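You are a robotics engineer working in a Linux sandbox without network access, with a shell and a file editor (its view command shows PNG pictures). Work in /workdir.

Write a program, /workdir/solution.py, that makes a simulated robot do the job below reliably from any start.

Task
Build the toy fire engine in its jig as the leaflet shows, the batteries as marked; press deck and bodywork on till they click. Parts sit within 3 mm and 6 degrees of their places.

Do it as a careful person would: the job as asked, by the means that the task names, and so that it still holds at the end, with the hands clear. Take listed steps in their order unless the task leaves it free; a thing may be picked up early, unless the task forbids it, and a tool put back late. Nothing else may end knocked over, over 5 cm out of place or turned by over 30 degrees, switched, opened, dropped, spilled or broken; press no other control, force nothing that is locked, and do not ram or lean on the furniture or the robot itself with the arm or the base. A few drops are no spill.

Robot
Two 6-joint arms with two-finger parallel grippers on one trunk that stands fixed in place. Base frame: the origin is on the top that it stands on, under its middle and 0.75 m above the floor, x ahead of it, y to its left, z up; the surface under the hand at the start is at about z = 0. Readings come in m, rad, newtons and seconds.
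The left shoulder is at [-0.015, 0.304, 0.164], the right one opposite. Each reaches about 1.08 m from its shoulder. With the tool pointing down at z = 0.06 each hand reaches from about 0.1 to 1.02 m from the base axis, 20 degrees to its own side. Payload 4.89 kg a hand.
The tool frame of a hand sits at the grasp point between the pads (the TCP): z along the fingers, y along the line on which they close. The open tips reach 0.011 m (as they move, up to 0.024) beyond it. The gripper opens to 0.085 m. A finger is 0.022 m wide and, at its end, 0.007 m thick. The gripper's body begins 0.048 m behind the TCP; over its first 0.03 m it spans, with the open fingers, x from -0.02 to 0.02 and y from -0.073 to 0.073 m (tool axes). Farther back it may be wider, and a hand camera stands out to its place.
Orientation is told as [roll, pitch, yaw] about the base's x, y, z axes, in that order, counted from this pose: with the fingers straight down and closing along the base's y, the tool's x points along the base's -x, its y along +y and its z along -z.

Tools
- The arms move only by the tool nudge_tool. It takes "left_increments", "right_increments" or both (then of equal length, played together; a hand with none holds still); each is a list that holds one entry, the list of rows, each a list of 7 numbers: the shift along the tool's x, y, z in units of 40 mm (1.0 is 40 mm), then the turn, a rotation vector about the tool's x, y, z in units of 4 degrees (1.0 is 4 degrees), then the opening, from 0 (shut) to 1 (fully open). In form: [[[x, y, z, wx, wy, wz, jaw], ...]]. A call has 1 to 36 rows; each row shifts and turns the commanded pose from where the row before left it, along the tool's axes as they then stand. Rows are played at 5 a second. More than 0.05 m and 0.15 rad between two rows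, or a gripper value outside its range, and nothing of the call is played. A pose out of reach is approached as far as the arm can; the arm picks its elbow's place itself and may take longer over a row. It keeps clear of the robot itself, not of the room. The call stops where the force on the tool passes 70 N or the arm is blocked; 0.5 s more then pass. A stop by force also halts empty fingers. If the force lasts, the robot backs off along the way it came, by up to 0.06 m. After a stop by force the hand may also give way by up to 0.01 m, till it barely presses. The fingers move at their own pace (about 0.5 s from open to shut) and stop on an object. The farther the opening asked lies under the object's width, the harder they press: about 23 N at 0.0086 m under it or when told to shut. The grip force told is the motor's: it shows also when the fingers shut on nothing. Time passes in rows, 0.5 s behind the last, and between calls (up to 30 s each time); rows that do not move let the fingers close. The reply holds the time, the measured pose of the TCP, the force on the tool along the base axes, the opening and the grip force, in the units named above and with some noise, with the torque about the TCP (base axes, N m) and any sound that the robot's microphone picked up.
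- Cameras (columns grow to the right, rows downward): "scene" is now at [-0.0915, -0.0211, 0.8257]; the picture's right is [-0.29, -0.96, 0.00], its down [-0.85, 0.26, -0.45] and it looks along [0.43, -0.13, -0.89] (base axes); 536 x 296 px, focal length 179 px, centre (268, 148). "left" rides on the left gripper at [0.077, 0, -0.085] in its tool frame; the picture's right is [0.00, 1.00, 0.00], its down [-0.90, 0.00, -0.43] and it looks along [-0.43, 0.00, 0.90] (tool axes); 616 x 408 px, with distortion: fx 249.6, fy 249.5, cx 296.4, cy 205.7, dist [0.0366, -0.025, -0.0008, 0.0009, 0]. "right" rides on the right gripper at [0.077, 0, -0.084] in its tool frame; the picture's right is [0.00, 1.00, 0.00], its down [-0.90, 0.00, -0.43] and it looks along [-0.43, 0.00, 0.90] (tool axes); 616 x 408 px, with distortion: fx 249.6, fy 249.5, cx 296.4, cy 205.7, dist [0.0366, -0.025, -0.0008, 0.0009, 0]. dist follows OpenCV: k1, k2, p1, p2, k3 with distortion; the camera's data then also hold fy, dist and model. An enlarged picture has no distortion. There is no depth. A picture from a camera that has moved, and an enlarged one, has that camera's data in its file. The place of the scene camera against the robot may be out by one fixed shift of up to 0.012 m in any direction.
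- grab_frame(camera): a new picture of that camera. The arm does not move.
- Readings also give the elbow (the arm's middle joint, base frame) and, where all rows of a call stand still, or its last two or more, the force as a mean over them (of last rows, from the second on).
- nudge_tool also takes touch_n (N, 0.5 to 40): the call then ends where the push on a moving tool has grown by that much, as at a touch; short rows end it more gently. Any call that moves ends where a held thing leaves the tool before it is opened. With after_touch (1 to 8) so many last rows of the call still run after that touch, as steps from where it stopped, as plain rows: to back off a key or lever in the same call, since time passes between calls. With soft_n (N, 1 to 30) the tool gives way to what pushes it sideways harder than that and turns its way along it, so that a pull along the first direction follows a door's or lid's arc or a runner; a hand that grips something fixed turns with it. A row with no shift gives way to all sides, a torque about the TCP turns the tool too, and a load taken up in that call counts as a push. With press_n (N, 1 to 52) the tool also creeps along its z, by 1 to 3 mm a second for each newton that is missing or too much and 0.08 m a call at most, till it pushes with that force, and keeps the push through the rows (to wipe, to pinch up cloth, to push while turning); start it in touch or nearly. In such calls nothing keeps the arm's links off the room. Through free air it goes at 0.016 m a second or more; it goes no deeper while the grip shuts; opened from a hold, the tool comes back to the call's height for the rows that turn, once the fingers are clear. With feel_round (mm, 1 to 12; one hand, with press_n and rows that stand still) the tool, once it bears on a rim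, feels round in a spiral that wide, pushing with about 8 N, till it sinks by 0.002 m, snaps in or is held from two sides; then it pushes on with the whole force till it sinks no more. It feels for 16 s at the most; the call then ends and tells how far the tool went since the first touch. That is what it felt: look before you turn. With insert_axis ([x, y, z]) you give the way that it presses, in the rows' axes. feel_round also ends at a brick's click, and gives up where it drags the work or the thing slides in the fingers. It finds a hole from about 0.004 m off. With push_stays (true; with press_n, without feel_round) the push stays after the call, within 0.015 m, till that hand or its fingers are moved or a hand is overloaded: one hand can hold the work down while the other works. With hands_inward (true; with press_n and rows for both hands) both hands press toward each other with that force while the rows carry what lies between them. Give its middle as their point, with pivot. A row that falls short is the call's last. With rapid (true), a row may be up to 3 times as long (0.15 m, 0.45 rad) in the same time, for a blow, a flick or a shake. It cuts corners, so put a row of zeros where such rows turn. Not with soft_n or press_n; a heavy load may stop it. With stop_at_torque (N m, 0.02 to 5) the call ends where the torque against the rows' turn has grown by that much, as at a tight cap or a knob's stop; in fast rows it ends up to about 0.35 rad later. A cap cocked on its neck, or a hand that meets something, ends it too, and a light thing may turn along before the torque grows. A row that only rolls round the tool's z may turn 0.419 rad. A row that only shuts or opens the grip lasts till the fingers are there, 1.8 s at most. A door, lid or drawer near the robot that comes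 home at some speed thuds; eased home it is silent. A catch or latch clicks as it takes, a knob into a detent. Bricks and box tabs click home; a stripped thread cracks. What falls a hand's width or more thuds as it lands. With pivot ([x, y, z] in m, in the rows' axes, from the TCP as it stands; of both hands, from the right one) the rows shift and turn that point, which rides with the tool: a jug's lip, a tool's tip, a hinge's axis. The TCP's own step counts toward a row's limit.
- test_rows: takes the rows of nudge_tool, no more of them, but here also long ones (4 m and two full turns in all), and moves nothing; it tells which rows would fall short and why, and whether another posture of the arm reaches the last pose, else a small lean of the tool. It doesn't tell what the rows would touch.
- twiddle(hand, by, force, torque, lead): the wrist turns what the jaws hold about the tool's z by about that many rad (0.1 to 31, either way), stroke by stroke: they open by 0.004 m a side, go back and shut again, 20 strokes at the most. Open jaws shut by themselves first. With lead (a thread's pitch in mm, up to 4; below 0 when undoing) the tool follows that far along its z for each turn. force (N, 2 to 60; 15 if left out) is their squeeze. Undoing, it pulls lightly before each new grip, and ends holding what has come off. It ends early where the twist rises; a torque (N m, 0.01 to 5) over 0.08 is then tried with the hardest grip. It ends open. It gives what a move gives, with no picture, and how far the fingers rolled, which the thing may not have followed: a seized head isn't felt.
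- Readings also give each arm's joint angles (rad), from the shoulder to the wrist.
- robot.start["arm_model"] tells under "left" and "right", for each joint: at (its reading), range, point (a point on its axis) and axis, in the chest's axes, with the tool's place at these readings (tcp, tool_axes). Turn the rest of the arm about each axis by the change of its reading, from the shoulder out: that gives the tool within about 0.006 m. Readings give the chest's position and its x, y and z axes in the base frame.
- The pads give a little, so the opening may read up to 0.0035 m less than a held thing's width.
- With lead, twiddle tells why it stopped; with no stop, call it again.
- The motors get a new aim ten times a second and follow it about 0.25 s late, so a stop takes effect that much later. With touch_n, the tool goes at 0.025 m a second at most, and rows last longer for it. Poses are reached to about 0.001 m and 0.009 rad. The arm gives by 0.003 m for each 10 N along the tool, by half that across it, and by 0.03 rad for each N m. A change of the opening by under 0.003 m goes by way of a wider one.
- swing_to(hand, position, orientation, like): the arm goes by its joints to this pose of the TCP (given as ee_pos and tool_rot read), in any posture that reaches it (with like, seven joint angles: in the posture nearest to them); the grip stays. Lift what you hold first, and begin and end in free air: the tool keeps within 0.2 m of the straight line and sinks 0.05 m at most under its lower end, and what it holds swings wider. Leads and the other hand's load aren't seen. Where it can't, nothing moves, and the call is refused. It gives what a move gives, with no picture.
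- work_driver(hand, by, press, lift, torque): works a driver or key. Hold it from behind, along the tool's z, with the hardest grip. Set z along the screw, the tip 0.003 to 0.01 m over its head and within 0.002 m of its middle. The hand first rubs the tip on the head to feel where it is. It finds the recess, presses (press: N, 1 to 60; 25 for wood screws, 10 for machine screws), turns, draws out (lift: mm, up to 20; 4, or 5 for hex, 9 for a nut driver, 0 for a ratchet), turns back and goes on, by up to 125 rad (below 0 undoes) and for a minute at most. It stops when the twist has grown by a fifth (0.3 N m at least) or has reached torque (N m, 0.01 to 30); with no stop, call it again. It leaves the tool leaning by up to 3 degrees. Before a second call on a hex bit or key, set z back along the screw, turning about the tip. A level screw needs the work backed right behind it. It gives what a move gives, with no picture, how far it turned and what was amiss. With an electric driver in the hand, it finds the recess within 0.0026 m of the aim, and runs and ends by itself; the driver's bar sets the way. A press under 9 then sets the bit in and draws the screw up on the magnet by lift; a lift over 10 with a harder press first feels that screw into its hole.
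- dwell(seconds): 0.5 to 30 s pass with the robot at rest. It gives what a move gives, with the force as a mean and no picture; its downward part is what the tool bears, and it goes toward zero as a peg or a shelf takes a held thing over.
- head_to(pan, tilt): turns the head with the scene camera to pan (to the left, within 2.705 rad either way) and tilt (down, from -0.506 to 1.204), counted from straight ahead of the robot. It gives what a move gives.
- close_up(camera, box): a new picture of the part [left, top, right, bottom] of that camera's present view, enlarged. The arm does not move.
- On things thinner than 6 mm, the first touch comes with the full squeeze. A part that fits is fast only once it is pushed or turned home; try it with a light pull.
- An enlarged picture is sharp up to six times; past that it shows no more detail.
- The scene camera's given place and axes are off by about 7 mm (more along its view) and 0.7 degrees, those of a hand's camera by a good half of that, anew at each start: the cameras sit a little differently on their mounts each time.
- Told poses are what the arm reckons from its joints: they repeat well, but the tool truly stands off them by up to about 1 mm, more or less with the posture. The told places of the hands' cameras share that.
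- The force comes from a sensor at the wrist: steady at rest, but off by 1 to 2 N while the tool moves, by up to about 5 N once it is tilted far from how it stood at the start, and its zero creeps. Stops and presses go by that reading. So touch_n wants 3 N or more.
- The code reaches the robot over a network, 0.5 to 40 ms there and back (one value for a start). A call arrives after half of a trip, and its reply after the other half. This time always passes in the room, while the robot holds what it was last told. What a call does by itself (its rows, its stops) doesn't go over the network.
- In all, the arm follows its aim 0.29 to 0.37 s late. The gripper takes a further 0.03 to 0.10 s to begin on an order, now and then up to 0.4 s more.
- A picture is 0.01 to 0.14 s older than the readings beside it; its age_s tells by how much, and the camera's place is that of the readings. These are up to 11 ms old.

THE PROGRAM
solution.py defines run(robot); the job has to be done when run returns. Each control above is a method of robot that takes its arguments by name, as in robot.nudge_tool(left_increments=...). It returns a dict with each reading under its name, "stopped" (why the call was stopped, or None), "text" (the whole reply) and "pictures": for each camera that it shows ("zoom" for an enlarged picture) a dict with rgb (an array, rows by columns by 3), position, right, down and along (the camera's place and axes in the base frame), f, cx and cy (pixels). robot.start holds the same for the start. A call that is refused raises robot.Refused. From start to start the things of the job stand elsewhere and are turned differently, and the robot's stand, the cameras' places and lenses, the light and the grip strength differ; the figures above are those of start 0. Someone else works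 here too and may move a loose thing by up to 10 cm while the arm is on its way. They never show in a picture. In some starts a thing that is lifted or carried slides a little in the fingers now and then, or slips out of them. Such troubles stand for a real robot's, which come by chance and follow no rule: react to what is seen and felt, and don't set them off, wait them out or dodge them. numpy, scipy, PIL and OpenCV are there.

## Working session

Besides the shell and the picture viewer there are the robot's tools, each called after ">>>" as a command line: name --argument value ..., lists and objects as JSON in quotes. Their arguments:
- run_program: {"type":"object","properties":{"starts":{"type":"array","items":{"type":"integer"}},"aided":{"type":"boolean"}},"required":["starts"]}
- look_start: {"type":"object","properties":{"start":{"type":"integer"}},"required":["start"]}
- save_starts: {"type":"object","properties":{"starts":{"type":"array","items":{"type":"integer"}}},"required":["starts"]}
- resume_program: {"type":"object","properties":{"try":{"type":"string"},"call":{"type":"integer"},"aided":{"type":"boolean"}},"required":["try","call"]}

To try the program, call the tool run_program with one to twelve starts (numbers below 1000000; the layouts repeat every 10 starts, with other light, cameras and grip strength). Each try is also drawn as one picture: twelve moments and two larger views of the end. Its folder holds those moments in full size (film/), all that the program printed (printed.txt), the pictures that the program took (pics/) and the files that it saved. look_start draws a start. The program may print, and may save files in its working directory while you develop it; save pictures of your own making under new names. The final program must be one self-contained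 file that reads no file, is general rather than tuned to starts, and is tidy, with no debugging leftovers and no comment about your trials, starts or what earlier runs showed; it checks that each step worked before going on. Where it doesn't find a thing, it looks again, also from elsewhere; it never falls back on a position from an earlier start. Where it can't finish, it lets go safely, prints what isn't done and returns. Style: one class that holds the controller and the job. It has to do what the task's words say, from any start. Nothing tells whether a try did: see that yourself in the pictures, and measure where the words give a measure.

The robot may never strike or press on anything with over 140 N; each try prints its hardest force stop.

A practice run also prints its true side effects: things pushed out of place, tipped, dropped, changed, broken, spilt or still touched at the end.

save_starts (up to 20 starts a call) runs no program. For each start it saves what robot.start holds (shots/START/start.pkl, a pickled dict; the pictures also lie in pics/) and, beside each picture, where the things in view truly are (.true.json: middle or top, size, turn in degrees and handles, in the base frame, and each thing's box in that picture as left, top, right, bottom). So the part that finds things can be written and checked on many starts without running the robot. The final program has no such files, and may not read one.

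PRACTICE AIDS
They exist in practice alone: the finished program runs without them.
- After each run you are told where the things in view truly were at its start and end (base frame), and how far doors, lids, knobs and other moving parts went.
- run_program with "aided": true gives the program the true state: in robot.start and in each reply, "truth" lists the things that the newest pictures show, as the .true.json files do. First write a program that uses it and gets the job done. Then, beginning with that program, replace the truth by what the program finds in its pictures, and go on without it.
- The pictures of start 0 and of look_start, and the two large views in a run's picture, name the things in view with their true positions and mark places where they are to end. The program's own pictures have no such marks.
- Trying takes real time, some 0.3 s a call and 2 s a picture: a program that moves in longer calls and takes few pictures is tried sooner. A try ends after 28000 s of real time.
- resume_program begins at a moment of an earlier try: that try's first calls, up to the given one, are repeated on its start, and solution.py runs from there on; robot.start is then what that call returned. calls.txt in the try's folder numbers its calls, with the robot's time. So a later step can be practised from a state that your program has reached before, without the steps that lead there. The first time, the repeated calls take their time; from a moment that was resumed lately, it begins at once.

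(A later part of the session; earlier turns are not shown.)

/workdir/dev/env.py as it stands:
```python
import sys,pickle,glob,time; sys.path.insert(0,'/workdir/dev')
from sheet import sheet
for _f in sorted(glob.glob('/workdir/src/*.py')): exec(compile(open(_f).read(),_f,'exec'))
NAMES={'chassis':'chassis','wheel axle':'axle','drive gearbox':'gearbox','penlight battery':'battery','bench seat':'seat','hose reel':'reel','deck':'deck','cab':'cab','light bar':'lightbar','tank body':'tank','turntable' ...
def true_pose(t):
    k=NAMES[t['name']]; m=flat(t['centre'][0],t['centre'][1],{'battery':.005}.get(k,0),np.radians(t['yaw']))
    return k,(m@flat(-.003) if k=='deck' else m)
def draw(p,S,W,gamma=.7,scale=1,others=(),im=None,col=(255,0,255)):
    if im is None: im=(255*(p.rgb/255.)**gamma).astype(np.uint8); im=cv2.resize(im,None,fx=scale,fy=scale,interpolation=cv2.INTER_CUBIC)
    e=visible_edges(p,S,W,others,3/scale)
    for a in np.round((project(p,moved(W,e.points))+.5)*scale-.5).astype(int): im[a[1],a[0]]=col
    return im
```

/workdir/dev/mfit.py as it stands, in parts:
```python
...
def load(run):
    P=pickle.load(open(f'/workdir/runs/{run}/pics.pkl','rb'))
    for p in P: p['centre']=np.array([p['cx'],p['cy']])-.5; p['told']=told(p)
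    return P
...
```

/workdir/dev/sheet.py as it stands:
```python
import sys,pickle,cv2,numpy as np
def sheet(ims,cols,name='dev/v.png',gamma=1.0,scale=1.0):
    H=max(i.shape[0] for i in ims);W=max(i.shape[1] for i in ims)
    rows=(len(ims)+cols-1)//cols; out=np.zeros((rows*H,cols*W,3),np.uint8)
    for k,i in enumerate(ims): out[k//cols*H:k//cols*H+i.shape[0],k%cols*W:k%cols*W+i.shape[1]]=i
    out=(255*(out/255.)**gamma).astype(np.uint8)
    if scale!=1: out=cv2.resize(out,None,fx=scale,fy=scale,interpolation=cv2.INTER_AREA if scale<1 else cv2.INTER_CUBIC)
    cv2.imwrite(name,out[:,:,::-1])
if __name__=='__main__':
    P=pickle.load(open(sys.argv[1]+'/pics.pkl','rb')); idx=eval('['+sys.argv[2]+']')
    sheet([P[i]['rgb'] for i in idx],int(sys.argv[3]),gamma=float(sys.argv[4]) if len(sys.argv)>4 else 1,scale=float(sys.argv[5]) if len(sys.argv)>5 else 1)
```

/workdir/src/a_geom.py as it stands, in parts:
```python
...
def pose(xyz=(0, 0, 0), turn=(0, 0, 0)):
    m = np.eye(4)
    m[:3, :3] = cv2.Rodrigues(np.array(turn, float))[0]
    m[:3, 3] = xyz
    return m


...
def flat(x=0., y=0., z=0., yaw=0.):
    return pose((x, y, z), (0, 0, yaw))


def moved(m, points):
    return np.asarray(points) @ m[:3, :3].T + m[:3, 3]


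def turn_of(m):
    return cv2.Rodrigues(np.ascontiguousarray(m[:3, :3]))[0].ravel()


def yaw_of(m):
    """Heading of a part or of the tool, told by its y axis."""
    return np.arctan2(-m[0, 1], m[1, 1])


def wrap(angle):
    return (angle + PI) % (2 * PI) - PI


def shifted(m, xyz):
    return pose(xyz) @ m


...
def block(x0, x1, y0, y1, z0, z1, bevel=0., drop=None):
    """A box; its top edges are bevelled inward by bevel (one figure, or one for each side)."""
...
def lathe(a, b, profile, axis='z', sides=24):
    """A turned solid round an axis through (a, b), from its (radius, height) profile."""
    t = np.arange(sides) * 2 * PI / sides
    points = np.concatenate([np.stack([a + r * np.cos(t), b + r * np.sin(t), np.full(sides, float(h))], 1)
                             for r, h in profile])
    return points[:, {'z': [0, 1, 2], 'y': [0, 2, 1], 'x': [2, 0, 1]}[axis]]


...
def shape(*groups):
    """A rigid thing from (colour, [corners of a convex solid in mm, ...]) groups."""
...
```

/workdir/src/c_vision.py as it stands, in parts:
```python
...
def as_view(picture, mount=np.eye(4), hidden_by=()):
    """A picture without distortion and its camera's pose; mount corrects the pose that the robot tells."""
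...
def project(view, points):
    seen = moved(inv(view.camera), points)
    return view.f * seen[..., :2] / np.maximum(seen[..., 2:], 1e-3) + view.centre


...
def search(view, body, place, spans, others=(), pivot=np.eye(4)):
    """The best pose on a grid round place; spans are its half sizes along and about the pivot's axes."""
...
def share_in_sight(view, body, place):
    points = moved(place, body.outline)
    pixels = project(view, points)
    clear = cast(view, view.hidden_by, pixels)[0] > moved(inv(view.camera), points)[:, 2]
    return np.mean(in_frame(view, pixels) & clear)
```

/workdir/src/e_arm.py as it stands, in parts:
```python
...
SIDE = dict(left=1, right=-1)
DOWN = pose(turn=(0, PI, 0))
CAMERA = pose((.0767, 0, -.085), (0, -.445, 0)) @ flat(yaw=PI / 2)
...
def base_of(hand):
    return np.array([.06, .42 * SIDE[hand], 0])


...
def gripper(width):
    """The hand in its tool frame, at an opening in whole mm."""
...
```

View /workdir/dev/v.png

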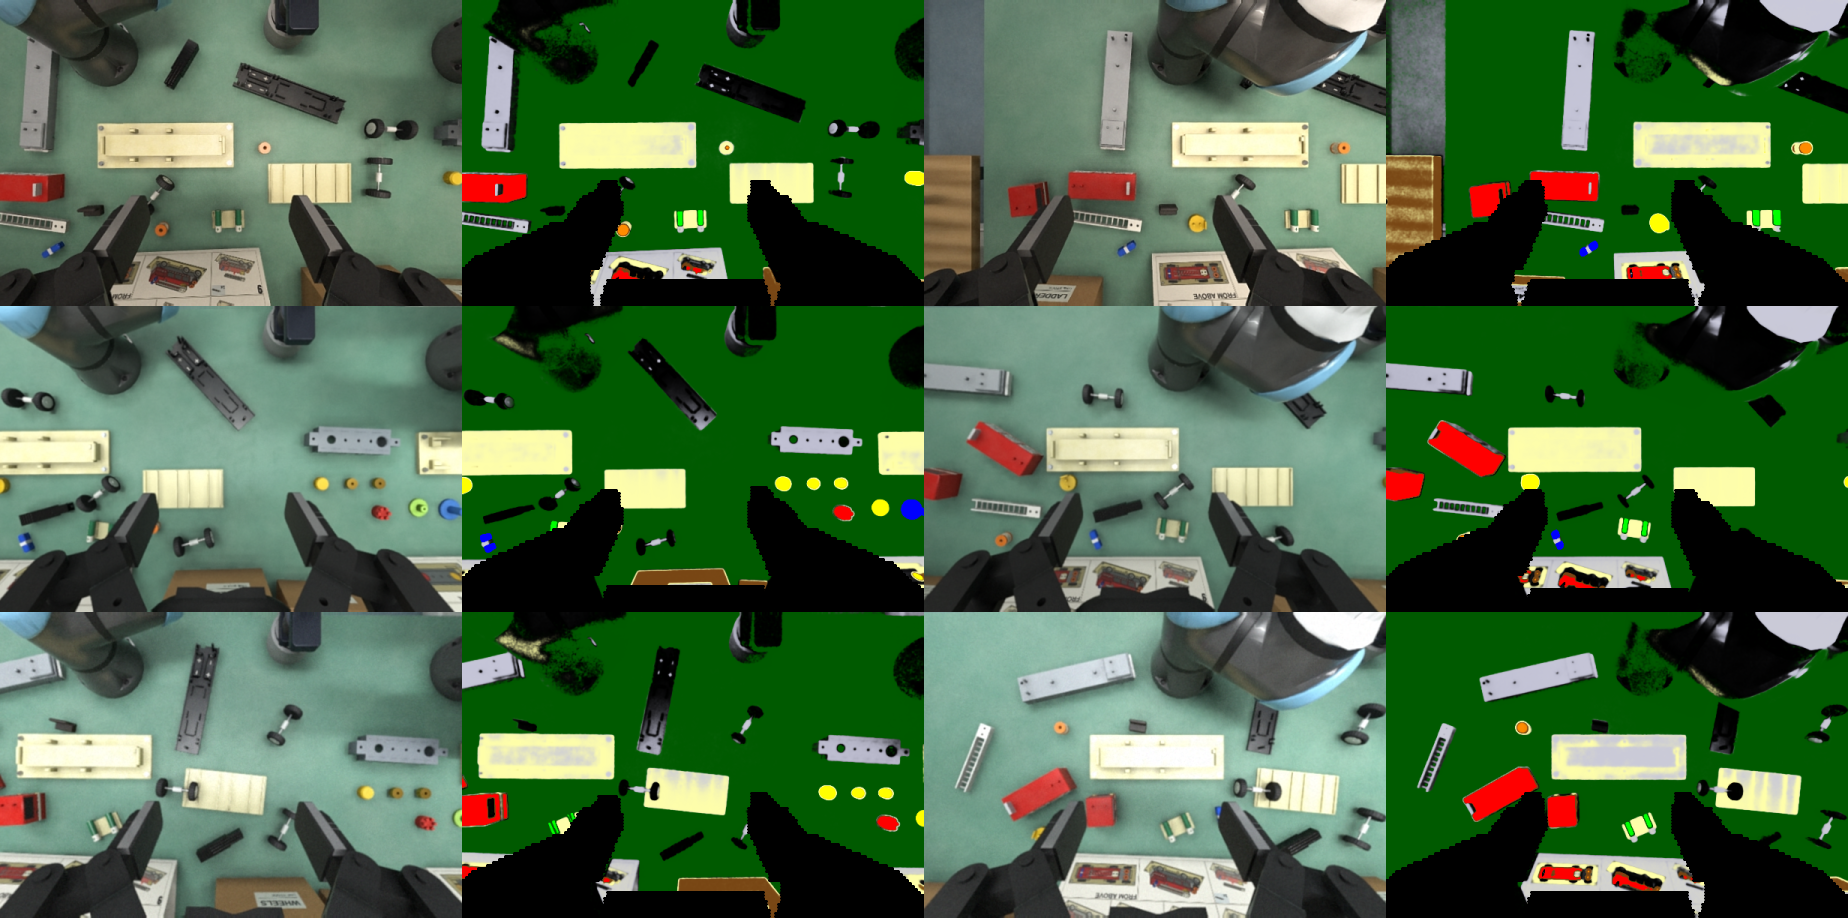

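```bash
cd /workdir && cat > src/d_find.py <<'E'


# ---------------------------------------------------------------- finding things on the mat

# Tones against the mat's own: lit, in shade and in glare.
PALETTE = dict(
    mat=[(.15, 0, 0), (-.4, .01, 0), (-.8, .03, .01)],
    dark=[(-1.6, .22, .06), (-1.3, .34, .08), (-.8, .34, .08), (-.35, .34, .09)],
    pale=[(.2, .3, .09), (.65, .33, .07)],
    cream=[(.55, .37, -.06), (.1, .38, -.1)],
    brown=[(-.25, .7, -.15), (-.8, .7, -.12)],
    red=[(-.4, 1.9, .04), (.15, 1.1, .05), (-1, 1.5, .05)],
    orange=[(.1, 1.15, -.4), (-.35, 1.05, -.35), (.35, .85, -.2), (.5, .68, -.1)],
    yellow=[(.2, .55, -.52), (-.3, .5, -.5), (.5, .45, -.3)],
    green=[(-.45, -.9, -.1), (-.2, -.45, -.05), (-.9, -.5, -.05)],
    blue=[(-.4, -.45, .6), (0, -.15, .45), (-.9, -.1, .5), (.2, .05, .3)])

# For each kind, large ones first: the hues that it shows, the colour of its shape that shows them, and into how
# many headings a full turn is split when telling its front from its back.
LOOKS = dict(jig=('cream pale', CREAM, 2), tank=('red', RED, 2), deck=('pale', GREY, 2),
             chassis=('dark pale', DARK, 2), ladder=('pale', WHITE, 2), cab=('red', RED, 8),
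             gearbox=('dark', BLACK, 2), axle=('dark', BLACK, 1), battery=('green', GREEN, 2),
             turntable=('yellow', YELLOW, 12), reel=('orange', ORANGE, 1), lightbar=('blue', BLUE, 3),
             seat=('dark', CLOTH, 10))

CELL, BENCH_CORNER, BENCH_CELLS = 3 * MM, np.array([-.12, -1.35]), (290, 900)
BENCH = BENCH_CORNER + CELL * np.moveaxis(np.indices(BENCH_CELLS), 0, -1)


def silhouette(view, scene):
    """1 where a scene of (shape, pose) shows in the picture, and a little round it."""
    mask = np.zeros(view.size[::-1], np.uint8)
    for body, place in scene:
        for solid in body.solids:
            points = moved(place, np.concatenate([solid.corners, solid.edges.mean(1)]))
            points = points[moved(inv(view.camera), points)[:, 2] > .02]
            if len(points) > 2:
                cv2.fillConvexPoly(mask, cv2.convexHull(np.round(project(view, points)).astype(np.int32)), 1)
    return cv2.dilate(mask, np.ones((5, 5)))


def hue_shares(view):
    """For each hue of the palette, a picture of how far each pixel has it; all zero where no mat is in sight."""
    t = view.tone
    greenish = t[(t[..., 1] < -.2) & (t[..., 1] > -.6) & (t[..., 2] < 0)]
    if len(greenish) < .03 * t[..., 0].size:
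        return {hue: np.zeros_like(t[..., 0]) for hue in PALETTE}
    t = t - np.median(greenish, 0)
    miss = {hue: np.min([(((t - shade) * (.35, 1, 1.6)).astype(np.float32) ** 2).sum(-1) for shade in shades], 0)
            for hue, shades in PALETTE.items()}
    least = np.min(list(miss.values()), 0)
    near = {hue: np.exp((least - value) / .015) for hue, value in miss.items()}
    seen = (1 - silhouette(view, view.hidden_by)) / sum(near.values())
    return {hue: share * seen for hue, share in near.items()}


def from_above(view, picture, height=0.):
    """A picture laid onto the bench's grid, true to scale for what lies at this height."""
    cells = np.array([(0, CELL, BENCH_CORNER[0]), (CELL, 0, BENCH_CORNER[1]), (0, 0, height), (0, 0, 1)])
    lens = np.array([(view.f, 0, view.centre[0]), (0, view.f, view.centre[1]), (0, 0, 1)])
    return cv2.warpPerspective(picture.astype(np.float32), lens @ inv(view.camera)[:3] @ cells, BENCH_CELLS[::-1],
                               flags=cv2.INTER_LINEAR | cv2.WARP_INVERSE_MAP)


def stencil(kind, place):
    """The kind's coloured outline from above, and a rim round it, on the bench's grid."""
    corners = [moved(place, solid.corners)[:, 1::-1] for solid in SHAPES[kind].solids
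               if solid.colour == LOOKS[kind][1]]
    half = int(np.abs(np.concatenate(corners)).max() / CELL) + 6
    fine = np.zeros((4 * (2 * half + 1),) * 2, np.uint8)
    for points in corners:
        cv2.fillConvexPoly(fine, cv2.convexHull(np.round(4 * (points / CELL + half) + 1.5).astype(np.int32)), 1)
    rim = cv2.dilate(fine, cv2.getStructuringElement(cv2.MORPH_ELLIPSE, (25, 25))) - fine
    masks = [cv2.resize(m.astype(np.float32), (2 * half + 1,) * 2, interpolation=cv2.INTER_AREA) for m in (fine, rim)]
    return [mask / mask.sum() for mask in masks]


def candidates(view, kind, lie, known, zone, most=4):
    """(score, pose) within the zone where the hues suggest such a thing lying this way up, the known ones aside."""
    body, hues = SHAPES[kind], LOOKS[kind][0].split()
    height = min(.7 * moved(lie, body.corners)[:, 2].max(), 7 * MM if kind == 'jig' else 1)
    new = 1 - silhouette(view, known)
    own = from_above(view, new * sum(view.shares[hue] for hue in hues), height)
    foreign = from_above(view, new * sum(share for hue, share in view.shares.items()
                                         if hue not in ('mat', 'cream', *hues)), height)
    left, top, width, depth = cv2.boundingRect(((own > .5) & zone).astype(np.uint8))
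    if not width:
        return []
    crop = np.s_[max(top - 9, 0):top + depth + 9, max(left - 9, 0):left + width + 9]
    length = (body.high - body.low).max()
    count = int(np.clip(length / (7 * MM), 8, 36))
    yaws = np.arange(count * (2 if kind == 'battery' else 1)) * PI / count
    scores = []
    for yaw in yaws:
        inside, rim = stencil(kind, flat(yaw=yaw) @ lie)
        scores.append(cv2.filter2D(own[crop], -1, inside, borderType=cv2.BORDER_CONSTANT)
                      - cv2.filter2D(.8 * own[crop] + .4 * foreign[crop], -1, rim, borderType=cv2.BORDER_CONSTANT))
    best, heading, points, found = np.max(scores, 0) * zone[crop], yaws[np.argmax(scores, 0)], BENCH[crop], []
    while len(found) < most and best.max() > .2:
        at = np.unravel_index(best.argmax(), best.shape)
        found.append((float(best[at]), flat(*points[at], 0, heading[at]) @ lie))
        best[norm(points - points[at], axis=-1) < .45 * length] = 0
    return found


def recognise(view, kind, place, others=(), shift=12 * MM, all_ways=True):
    """The pose near place at which a thing at rest fits the picture best, and how well (0 to 1)."""
    body, ways = SHAPES[kind], LOOKS[kind][2]
    turn = 0 if kind == 'reel' else min(PI / ways if ways > 2 else 1, .012 / (body.high - body.low).max() + .03)
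    sway = .05 if kind == 'axle' else 0
    best = place, 0.
    for way in range(ways if all_ways else 1):
        start = flat(*place[:3, 3], 2 * PI * way / ways) @ shifted(place, -place[:3, 3])
        upright = inv(start) @ flat(*start[:3, 3], yaw_of(start))
        start = search(view, body, start, (shift, shift, 0, 0, 0, turn), others, upright)
        spread = (5 * MM, 5 * MM, (2 if sway else .4) * MM, sway, 0, turn)
        best = max(best, fit(view, body, start, spread, others, upright), key=lambda found: found[1])
    return best


def fixtures(views, known, zone):
    """What stands on the bench besides the known things, as one shape; and the cells of bare mat."""
    bare, vacant, brown, cream, filled = (np.zeros(BENCH_CELLS, bool) for _ in range(5))
    for view in views:
        mine = silhouette(view, known)
        bare |= from_above(view, view.shares['mat'] * (1 - mine)) > .6
        vacant |= from_above(view, np.maximum(view.shares['mat'], mine)) > .5
        brown |= from_above(view, view.shares['brown']) > .5
        cream |= from_above(view, view.shares['cream']) > .5
        filled |= from_above(view, sum(view.shares.values()) * (1 - mine)) > .5
    solids, x, y = [], BENCH[:, 0, 0] / MM, BENCH[0, :, 1] / MM
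    behind = np.zeros(BENCH_CELLS, bool)
    for column in range(0, BENCH_CELLS[1], 6):
        strip = np.s_[column:column + 6]
        blocked = np.convolve(vacant[:, strip].mean(1) < .7, np.ones(15))[14:] > 14
        row = np.argmax((blocked & (x > 500)) | (x > 690))
        behind[row - 2:, strip] = True
        lean = 0 if brown[row:row + 8, strip].mean() > .3 else 60
        solids.append(block(x[row], 800, y[column], y[column] + 18, 0, 270 if lean else 160, (lean, 0, 0, 0),
                            269 if lean else 0))
    things = cv2.morphologyEx((filled & ~vacant & ~behind & zone).astype(np.uint8), cv2.MORPH_OPEN, np.ones((4, 4)))
    count, labels = cv2.connectedComponents(things)
    for label in range(1, count):
        outline = cv2.convexHull(np.float32(BENCH[labels == label] / MM))[:, 0]
        top = 7.8 if cream[labels == label].mean() > .4 else 45
        solids.append(np.array([(*corner, z) for corner in outline for z in (0, top)], float))
    return shape((GREY, solids)), bare
E
cat >> src/e_arm.py <<'E'


def column(radius, z0, z1, x=0, y=0):
    return lathe(x, y, [(radius, z0), (radius, z1)], sides=16)


MAST = shape((DARK, [column(54, 0, 100, -5), block(-70, 30, -40, 40, 100, 800)]))
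FOOT = shape((DARK, [column(76, 0, 25), column(63, 25, 230)]))
SHOULDER = shape((DARK, [lathe(0, 0, [(62, -205), (62, 205)], 'y', 16)[16:] * (1, .3, 1), column(62, -60, 60)]))
UPPER_ARM, FOREARM = (shape((GREY, [column(radius, -radius, length + radius)]))
                      for radius, length in ((62, 425), (50, 392)))


def posture(hand, tools):
    """How the arm stands for each of these tool poses, with its elbow up."""
    top = base_of(hand) + (0, 0, .164)
    wrist = tools[:, :3, 3] - .242 * tools[:, :3, 2] - top
    radius = norm(wrist[:, :2], axis=1)
    heading = np.arctan2(wrist[:, 1], wrist[:, 0]) + SIDE[hand] * np.arcsin(np.minimum(.134 / radius, 1))
    ahead = np.column_stack([np.cos(heading), np.sin(heading), 0 * heading])
    across = np.cross((0, 0, 1), ahead)
    link = np.cross(tools[:, :3, 2], across)
    link /= norm(link, axis=1)[:, None]
    out, up = ((wrist - .1 * link) * ahead).sum(1), (wrist - .1 * link)[:, 2]
    span = np.hypot(out, up)
    lift = np.arctan2(up, out) + np.arccos(np.clip((.425 ** 2 - .392 ** 2 + span ** 2) / (.85 * span), -1, 1))
    elbow = top + .425 * (np.cos(lift)[:, None] * ahead + np.outer(np.sin(lift), (0, 0, 1)))
    inward = -.138 * SIDE[hand] * across
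    return Record(heading=heading, radius=radius, span=span, lift=lift, top=top, inward=inward, elbow=elbow,
                  wrist=top + out[:, None] * ahead + np.outer(up, (0, 0, 1)),
                  roll=np.arctan2(-(link * tools[:, :3, 1]).sum(1), -(link * tools[:, :3, 0]).sum(1)))


def to_segment(points, a, b):
    """Distances from the points (n x k x 3) to one segment for each n."""
    a, b = np.broadcast_arrays(a, b)
    way, points = (b - a)[:, None], points - a[:, None]
    along = np.clip((points * way).sum(-1) / (way * way).sum(-1), 0, 1)
    return norm(points - along[..., None] * way, axis=-1)


def arm_allows(hand, tools, points=None):
    """Whether the arm reaches all the poses while these points (tool frame) stay off its shoulder and upper arm."""
    tools = np.array(tools)
    arm = posture(hand, tools)
    if not ((arm.radius > .16) & (arm.span > .164) & (arm.span < .8) & (arm.lift < 3.1)
            & (np.abs(arm.roll) < 2.98) & (np.abs(arm.heading) < 2.4)).all():
        return False
    if points is None:
        return True
    points = points @ tools[:, :3, :3].transpose(0, 2, 1) + tools[:, None, :3, 3]
    return min(to_segment(points, arm.top, arm.top + 1.15 * arm.inward).min() - .072,
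               to_segment(points, arm.top + arm.inward, arm.elbow + arm.inward).min() - .064) > 0


def laid_along(a, b):
    """A pose at a whose z axis points at b."""
    way = (b - a) / norm(b - a)
    axis = np.cross((0, 0, 1), way) + 1e-9
    return pose(a, axis / norm(axis) * np.arccos(way[2]))


def arm_scene(hand, tool, width):
    """The whole arm as a scene of (shape, pose)."""
    arm = posture(hand, tool[None])
    inward, elbow = arm.inward[0], arm.elbow[0]
    return [(FOOT, pose(base_of(hand))), (SHOULDER, laid_along(arm.top, arm.top + inward)),
            (UPPER_ARM, laid_along(arm.top + inward, elbow + inward)), (FOREARM, laid_along(elbow, arm.wrist[0])),
            (gripper(round(width)), tool)]


def parking(hand):
    return flat(.16, .8 * SIDE[hand], .33, 1.2 * SIDE[hand]) @ DOWN


def viewpoint(target, distance, yaw, slant=0., toward=0.):
    """The tool's pose whose camera looks at the target, its sight slanted from the vertical to the heading toward."""
    tilt = pose(turn=(slant * np.sin(toward), -slant * np.cos(toward), 0))
    return pose(target) @ tilt @ flat(z=distance, yaw=yaw + PI / 2) @ pose(turn=(PI, 0, 0)) @ inv(CAMERA)


# ---------------------------------------------------------------- paths (lists of tool poses, one for each row)

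def line(a, b, step=.04, turn=.13):
    """The poses after a, up to b."""
    shift, spin = b[:3, 3] - a[:3, 3], turn_of(inv(a) @ b)
    count = int(max(norm(shift) / step, norm(spin) / turn)) + 1
    return [shifted(a @ pose(turn=spin * u), shift * u) for u in np.arange(1, count + 1) / count]


def raised(tool, height):
    return shifted(tool, (0, 0, height))


def swing(hand, a, b, radius):
    """From a to b, straight where that keeps the radius from the arm's base, and never rolling through its stop."""
    base, arm = base_of(hand), posture(hand, np.array([a, b]))
    ends = np.array([a[:3, 3], b[:3, 3]]) - base
    bearing, far = np.arctan2(ends[:, 1], ends[:, 0]), norm(ends[:, :2], axis=1)
    yaw = arm.heading + arm.roll + wrap(np.array([yaw_of(a), yaw_of(b)]) - arm.heading - arm.roll)
    tilts = [flat(yaw=-turn) @ shifted(end, -end[:3, 3]) for turn, end in zip(yaw, (a, b))]
    u = np.linspace(0, 1, 400)
    arc = min(abs(bearing[1] - bearing[0]), 2.8) / PI
    chord = np.sinc(arc) / ((1 - u) * np.sinc((1 - u) * arc) / far[0] + u * np.sinc(u * arc) / far[1])
    angle = np.interp(u, (0, 1), bearing)
    xy = np.maximum(chord, radius)[:, None] * np.column_stack([np.cos(angle), np.sin(angle)])
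    bend = turn_of(inv(tilts[0]) @ tilts[1])
    effort = np.maximum(np.hypot(norm(np.diff(xy, axis=0), axis=1), (ends[1, 2] - ends[0, 2]) / 399) / .044,
                        (abs(yaw[1] - yaw[0]) + norm(bend)) / 399 / .135)
    effort = np.concatenate([[0], np.cumsum(effort + 1e-9)])
    path = [flat(np.interp(v, u, xy[:, 0]) + base[0], np.interp(v, u, xy[:, 1]) + base[1],
                 np.interp(v, (0, 1), ends[:, 2]), np.interp(v, (0, 1), yaw)) @ tilts[0] @ pose(turn=bend * v)
            for v in np.interp(np.linspace(0, effort[-1], int(effort[-1]) + 2), effort, u)]
    return (line(a, path[0], .03) if far[0] < radius else []) + path[1:] + (
        line(path[-1], b, .03) if far[1] < radius else [])
E
python3 - <<'E'
s=open('/workdir/src/e_arm.py').read()
s=s.replace("SHOULDER = shape((DARK, [lathe(0, 0, [(62, -205), (62, 205)], 'y', 16)[16:] * (1, .3, 1), column(62, -60, 60)]))","SHOULDER = shape((DARK, [column(62, 0, 210)]))")
open('/workdir/src/e_arm.py','w').write(s)
E
cat > dev/s3.py <<'E'
exec(open('/workdir/dev/env.py').read())
from collections import defaultdict
COUNT=defaultdict(lambda:1,axle=3,battery=2,reel=2)
ims=[]
for s in range(100,110):
    V=[]; t0=time.time(); tr={}
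    for i,p in enumerate(pickle.load(open(f'runs/008_start{s}/pics.pkl','rb'))):
        T=np.eye(4); T[:3,3],T[:3,:3]=p['tool']; h=p['hand']; o='left' if h=='right' else 'right'
        v=as_view(p,hidden_by=arm_scene(h,T,85)+[(FOOT,pose(base_of(o))),(MAST,np.eye(4))]); v.shares=hue_shares(v); V.append(v)
        for t in p['truth']:
            if t['name'] in NAMES: k,W=true_pose(t); tr[k,round(W[0,3],2),round(W[1,3],2)]=W
    zone=BENCH[...,0]<.6; known=[]; line_=[]
    for k in LOOKS:
        lie=flat(z=.005) if k=='battery' else np.eye(4)
        C=sorted([(c*share_in_sight(v,SHAPES[k],W),W,v) for v in V for c,W in candidates(v,k,lie,known,zone)],key=lambda c:-c[0])[:3+3*COUNT[k]]
        R=[(c,*recognise(v,k,W,known[:1])) for c,W,v in C]; R.sort(key=lambda r:-r[0]-r[2]); got=[]
        for c,W,q in R:
            if any(norm(W[:2,3]-g[:2,3])<.03 for g in got): continue
            got.append(W)
            d=[(norm(W[:2,3]-X[:2,3]),X) for kk,X in tr.items() if kk[0]==k]; d=min(d,key=lambda a:a[0]) if d else (0,W)
            e=np.degrees(wrap((yaw_of(W)-yaw_of(d[1]))*(2 if k in('axle','lightbar') else 0 if k=='reel' else 1)))
            line_.append(f"{k[:3] if len(got)==1 else ''}{'' if len(got)<=COUNT[k] else '~'}{c:.1f}/{q:.2f}"+('X' if d[0]>.02 and len(got)<=COUNT[k] else '')+(f'@{e:.0f}' if abs(e)>10 and d[0]<.02 else ''))
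            if len(got)>COUNT[k]: break
        known+=[(SHAPES[k],W) for W in got[:COUNT[k]]]
        if k=='jig': zone&=np.abs(BENCH[...,1]-got[0][1,3])<.62; line_.append(str(np.round([got[0][1,3],yaw_of(got[0])],2)))
    print(s,'%.0fs'%(time.time()-t0),' '.join(line_))
    fx,bare=fixtures(V,known,zone); im=np.dstack([bare*90]*3).astype(np.uint8)
    for b,W in [(fx,np.eye(4))]+known:
        for so in b.solids:
            top=so.corners[:,2].max(); c=(0,255,0) if b is not fx else (255,255,255) if top>.2 else (200,120,40) if top>.1 else (255,0,0) if top>.02 else (255,255,0)
            cv2.polylines(im,[cv2.convexHull(np.int32(((moved(W,so.corners)[:,:2]-BENCH_CORNER)/CELL)[:,::-1]))],True,c)
    ims.append(im[20:,60:720]); pickle.dump((fx,bare,{k:v for k,v in tr.items()},known[0][1]),open(f'dev/world{s%10}.pkl','wb'))
sheet(ims,3,scale=.9)
E
python3 dev/s3.py
```

```text
100 16s jig0.8/0.40 ~0.7/0.35 [-0.29 -1.57] tan0.7/0.50 ~0.4/0.23 dec0.8/0.45 ~0.7/0.10 cha0.9/0.51 ~0.8/0.08 lad0.3/0.50 ~0.3/0.15 cab0.7/0.59 gea0.8/0.69 ~0.5/0.41 axl0.7/0.60 0.7/0.59 0.5/0.65 ~0.5/0.27 bat0.9/0.60 0.9/0.60 tur0.8/0.61 ree0.8/0.55 0.8/0.51 lig0.6/0.63 sea0.8/0.57 ~0.6/0.34
101 17s jig0.9/0.51 ~0.8/0.33 [-0.28 -1.57] tan0.8/0.55 ~0.4/0.31 dec0.7/0.51 ~0.5/0.15 cha0.8/0.42 ~0.6/0.24 lad0.3/0.41 ~0.3/0.16 cab0.7/0.69 gea0.7/0.57 ~0.5/0.34 axl0.7/0.59 0.7/0.58 0.5/0.69 ~0.6/0.24 bat0.8/0.60 0.8/0.51 tur0.7/0.63 ree0.8/0.52 0.8/0.52 lig0.6/0.56 ~0.4/0.26 sea0.8/0.60 ~0.6/0.12
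102 16s jig0.9/0.52 ~0.8/0.33 [-0.58 -1.57] tan0.7/0.54 ~0.4/0.21 dec0.8/0.52 ~0.5/0.33 cha0.8/0.46 ~0.7/0.03 lad0.4/0.49 ~0.2/0.28 cab0.6/0.58 ~0.5/0.21 gea0.7/0.64 ~0.5/0.30 axl0.7/0.55 0.6/0.56 0.5/0.62 ~0.4/0.18 bat0.8/0.55 0.7/0.52 tur0.9/0.58 ree0.8/0.55 0.7/0.56 lig0.7/0.54 sea0.8/0.46 ~0.6/0.29
103 16s jig0.9/0.47 ~0.6/0.14 [ 0.02 -1.56] tan0.7/0.48 ~0.5/0.28 dec0.8/0.54 ~0.4/0.26 cha0.8/0.52 ~0.5/0.20 lad0.5/0.55 ~0.4/0.11 cab0.6/0.71 gea0.8/0.53 ~0.5/0.39 axl0.7/0.61 0.5/0.71 0.5/0.72 ~0.4/0.19 bat0.8/0.52 0.6/0.58 tur0.9/0.58 ree0.8/0.52 0.8/0.54 lig0.7/0.55 ~0.5/0.30 sea0.7/0.60 ~0.6/0.30
104 16s jig0.9/0.56 ~0.8/0.28 [-0.28 -1.57] tan0.7/0.69 ~0.4/0.23 dec0.7/0.51 ~0.6/0.16 cha0.9/0.48 ~0.7/0.09 lad0.4/0.54 ~0.3/0.13 cab0.4/0.72 ~0.3/0.19 gea0.7/0.61 ~0.4/0.29 axl0.7/0.68 0.6/0.75 0.4/0.74 ~0.4/0.26 bat0.8/0.63 0.8/0.60 tur0.8/0.60 ree0.8/0.56 0.8/0.59 lig0.7/0.56 sea0.7/0.66 ~0.6/0.29
105 16s jig0.9/0.53 ~0.5/0.22 [ 0.12 -1.57] tan0.6/0.68 ~0.5/0.29 dec0.8/0.56 ~0.5/0.12 cha0.9/0.40 ~0.6/0.07 lad0.4/0.62 ~0.4/0.09 cab0.7/0.77 ~0.4/0.16 gea0.8/0.67 ~0.4/0.36 axl0.7/0.59 0.6/0.62 0.6/0.59 ~0.6/0.33 bat0.8/0.65 0.8/0.65 tur0.8/0.59 ree0.9/0.55 0.8/0.57 lig0.7/0.64 ~0.5/0.22 sea0.8/0.60 ~0.6/0.13
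106 17s jig0.9/0.50 ~0.8/0.30 [-0.28 -1.57] tan0.7/0.59 ~0.3/0.29 dec0.8/0.54 ~0.6/0.11 cha0.9/0.55 ~0.7/0.06 lad0.5/0.51 ~0.3/0.12 cab0.6/0.74 gea0.7/0.74 ~0.4/0.45 axl0.7/0.66 0.6/0.67 0.3/0.67 ~0.5/0.24 bat0.9/0.53 0.8/0.58 tur0.8/0.61 ree0.8/0.58 0.8/0.55 lig0.6/0.56 sea0.8/0.62 ~0.7/0.22
107 17s jig0.9/0.44 ~0.7/0.27 [-0.48 -1.58] tan0.7/0.54 ~0.4/0.24 dec0.7/0.51 ~0.6/0.06 cha0.8/0.52 ~0.8/0.02 lad0.5/0.53 ~0.3/0.16 cab0.7/0.57 gea0.8/0.51 ~0.4/0.38 axl0.6/0.59 0.7/0.56 0.6/0.56 ~0.4/0.19 bat0.8/0.48 0.7/0.48 tur0.9/0.57 ree0.8/0.55 0.7/0.52 ~0.1/0.12 lig0.6/0.54 ~0.4/0.38 sea0.8/0.58@179 ~0.7/0.13
108 18s jig0.8/0.37 ~0.8/0.31 [-0.28 -1.58] tan0.8/0.52 ~0.4/0.27 dec0.7/0.48 ~0.6/0.14 cha0.9/0.46 ~0.8/0.01 lad0.5/0.50 ~0.3/0.28 cab0.7/0.66 gea0.7/0.71 ~0.5/0.43 axl0.7/0.64 0.6/0.64 0.6/0.58 ~0.4/0.27 bat0.7/0.55 0.6/0.39@-180 tur0.9/0.48 ree0.8/0.54 0.8/0.53 lig0.7/0.58 ~0.4/0.19 sea0.8/0.52@180 ~0.6/0.31
109 16s jig0.9/0.44 ~0.8/0.30 [-0.59 -1.57] tan0.8/0.63 ~0.4/0.29 dec0.8/0.47 ~0.4/0.37 cha0.9/0.47 ~0.6/0.07 lad0.3/0.48 ~0.3/0.13 cab0.3/0.42 ~0.3/0.17 gea0.7/0.65 ~0.6/0.23 axl0.6/0.60 0.7/0.50 0.6/0.53 ~0.5/0.14 bat0.8/0.51 0.8/0.49 tur0.9/0.60 ree0.7/0.56 0.7/0.57 lig0.7/0.55 ~0.4/0.23 sea0.7/0.57 ~0.8/0.40
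```

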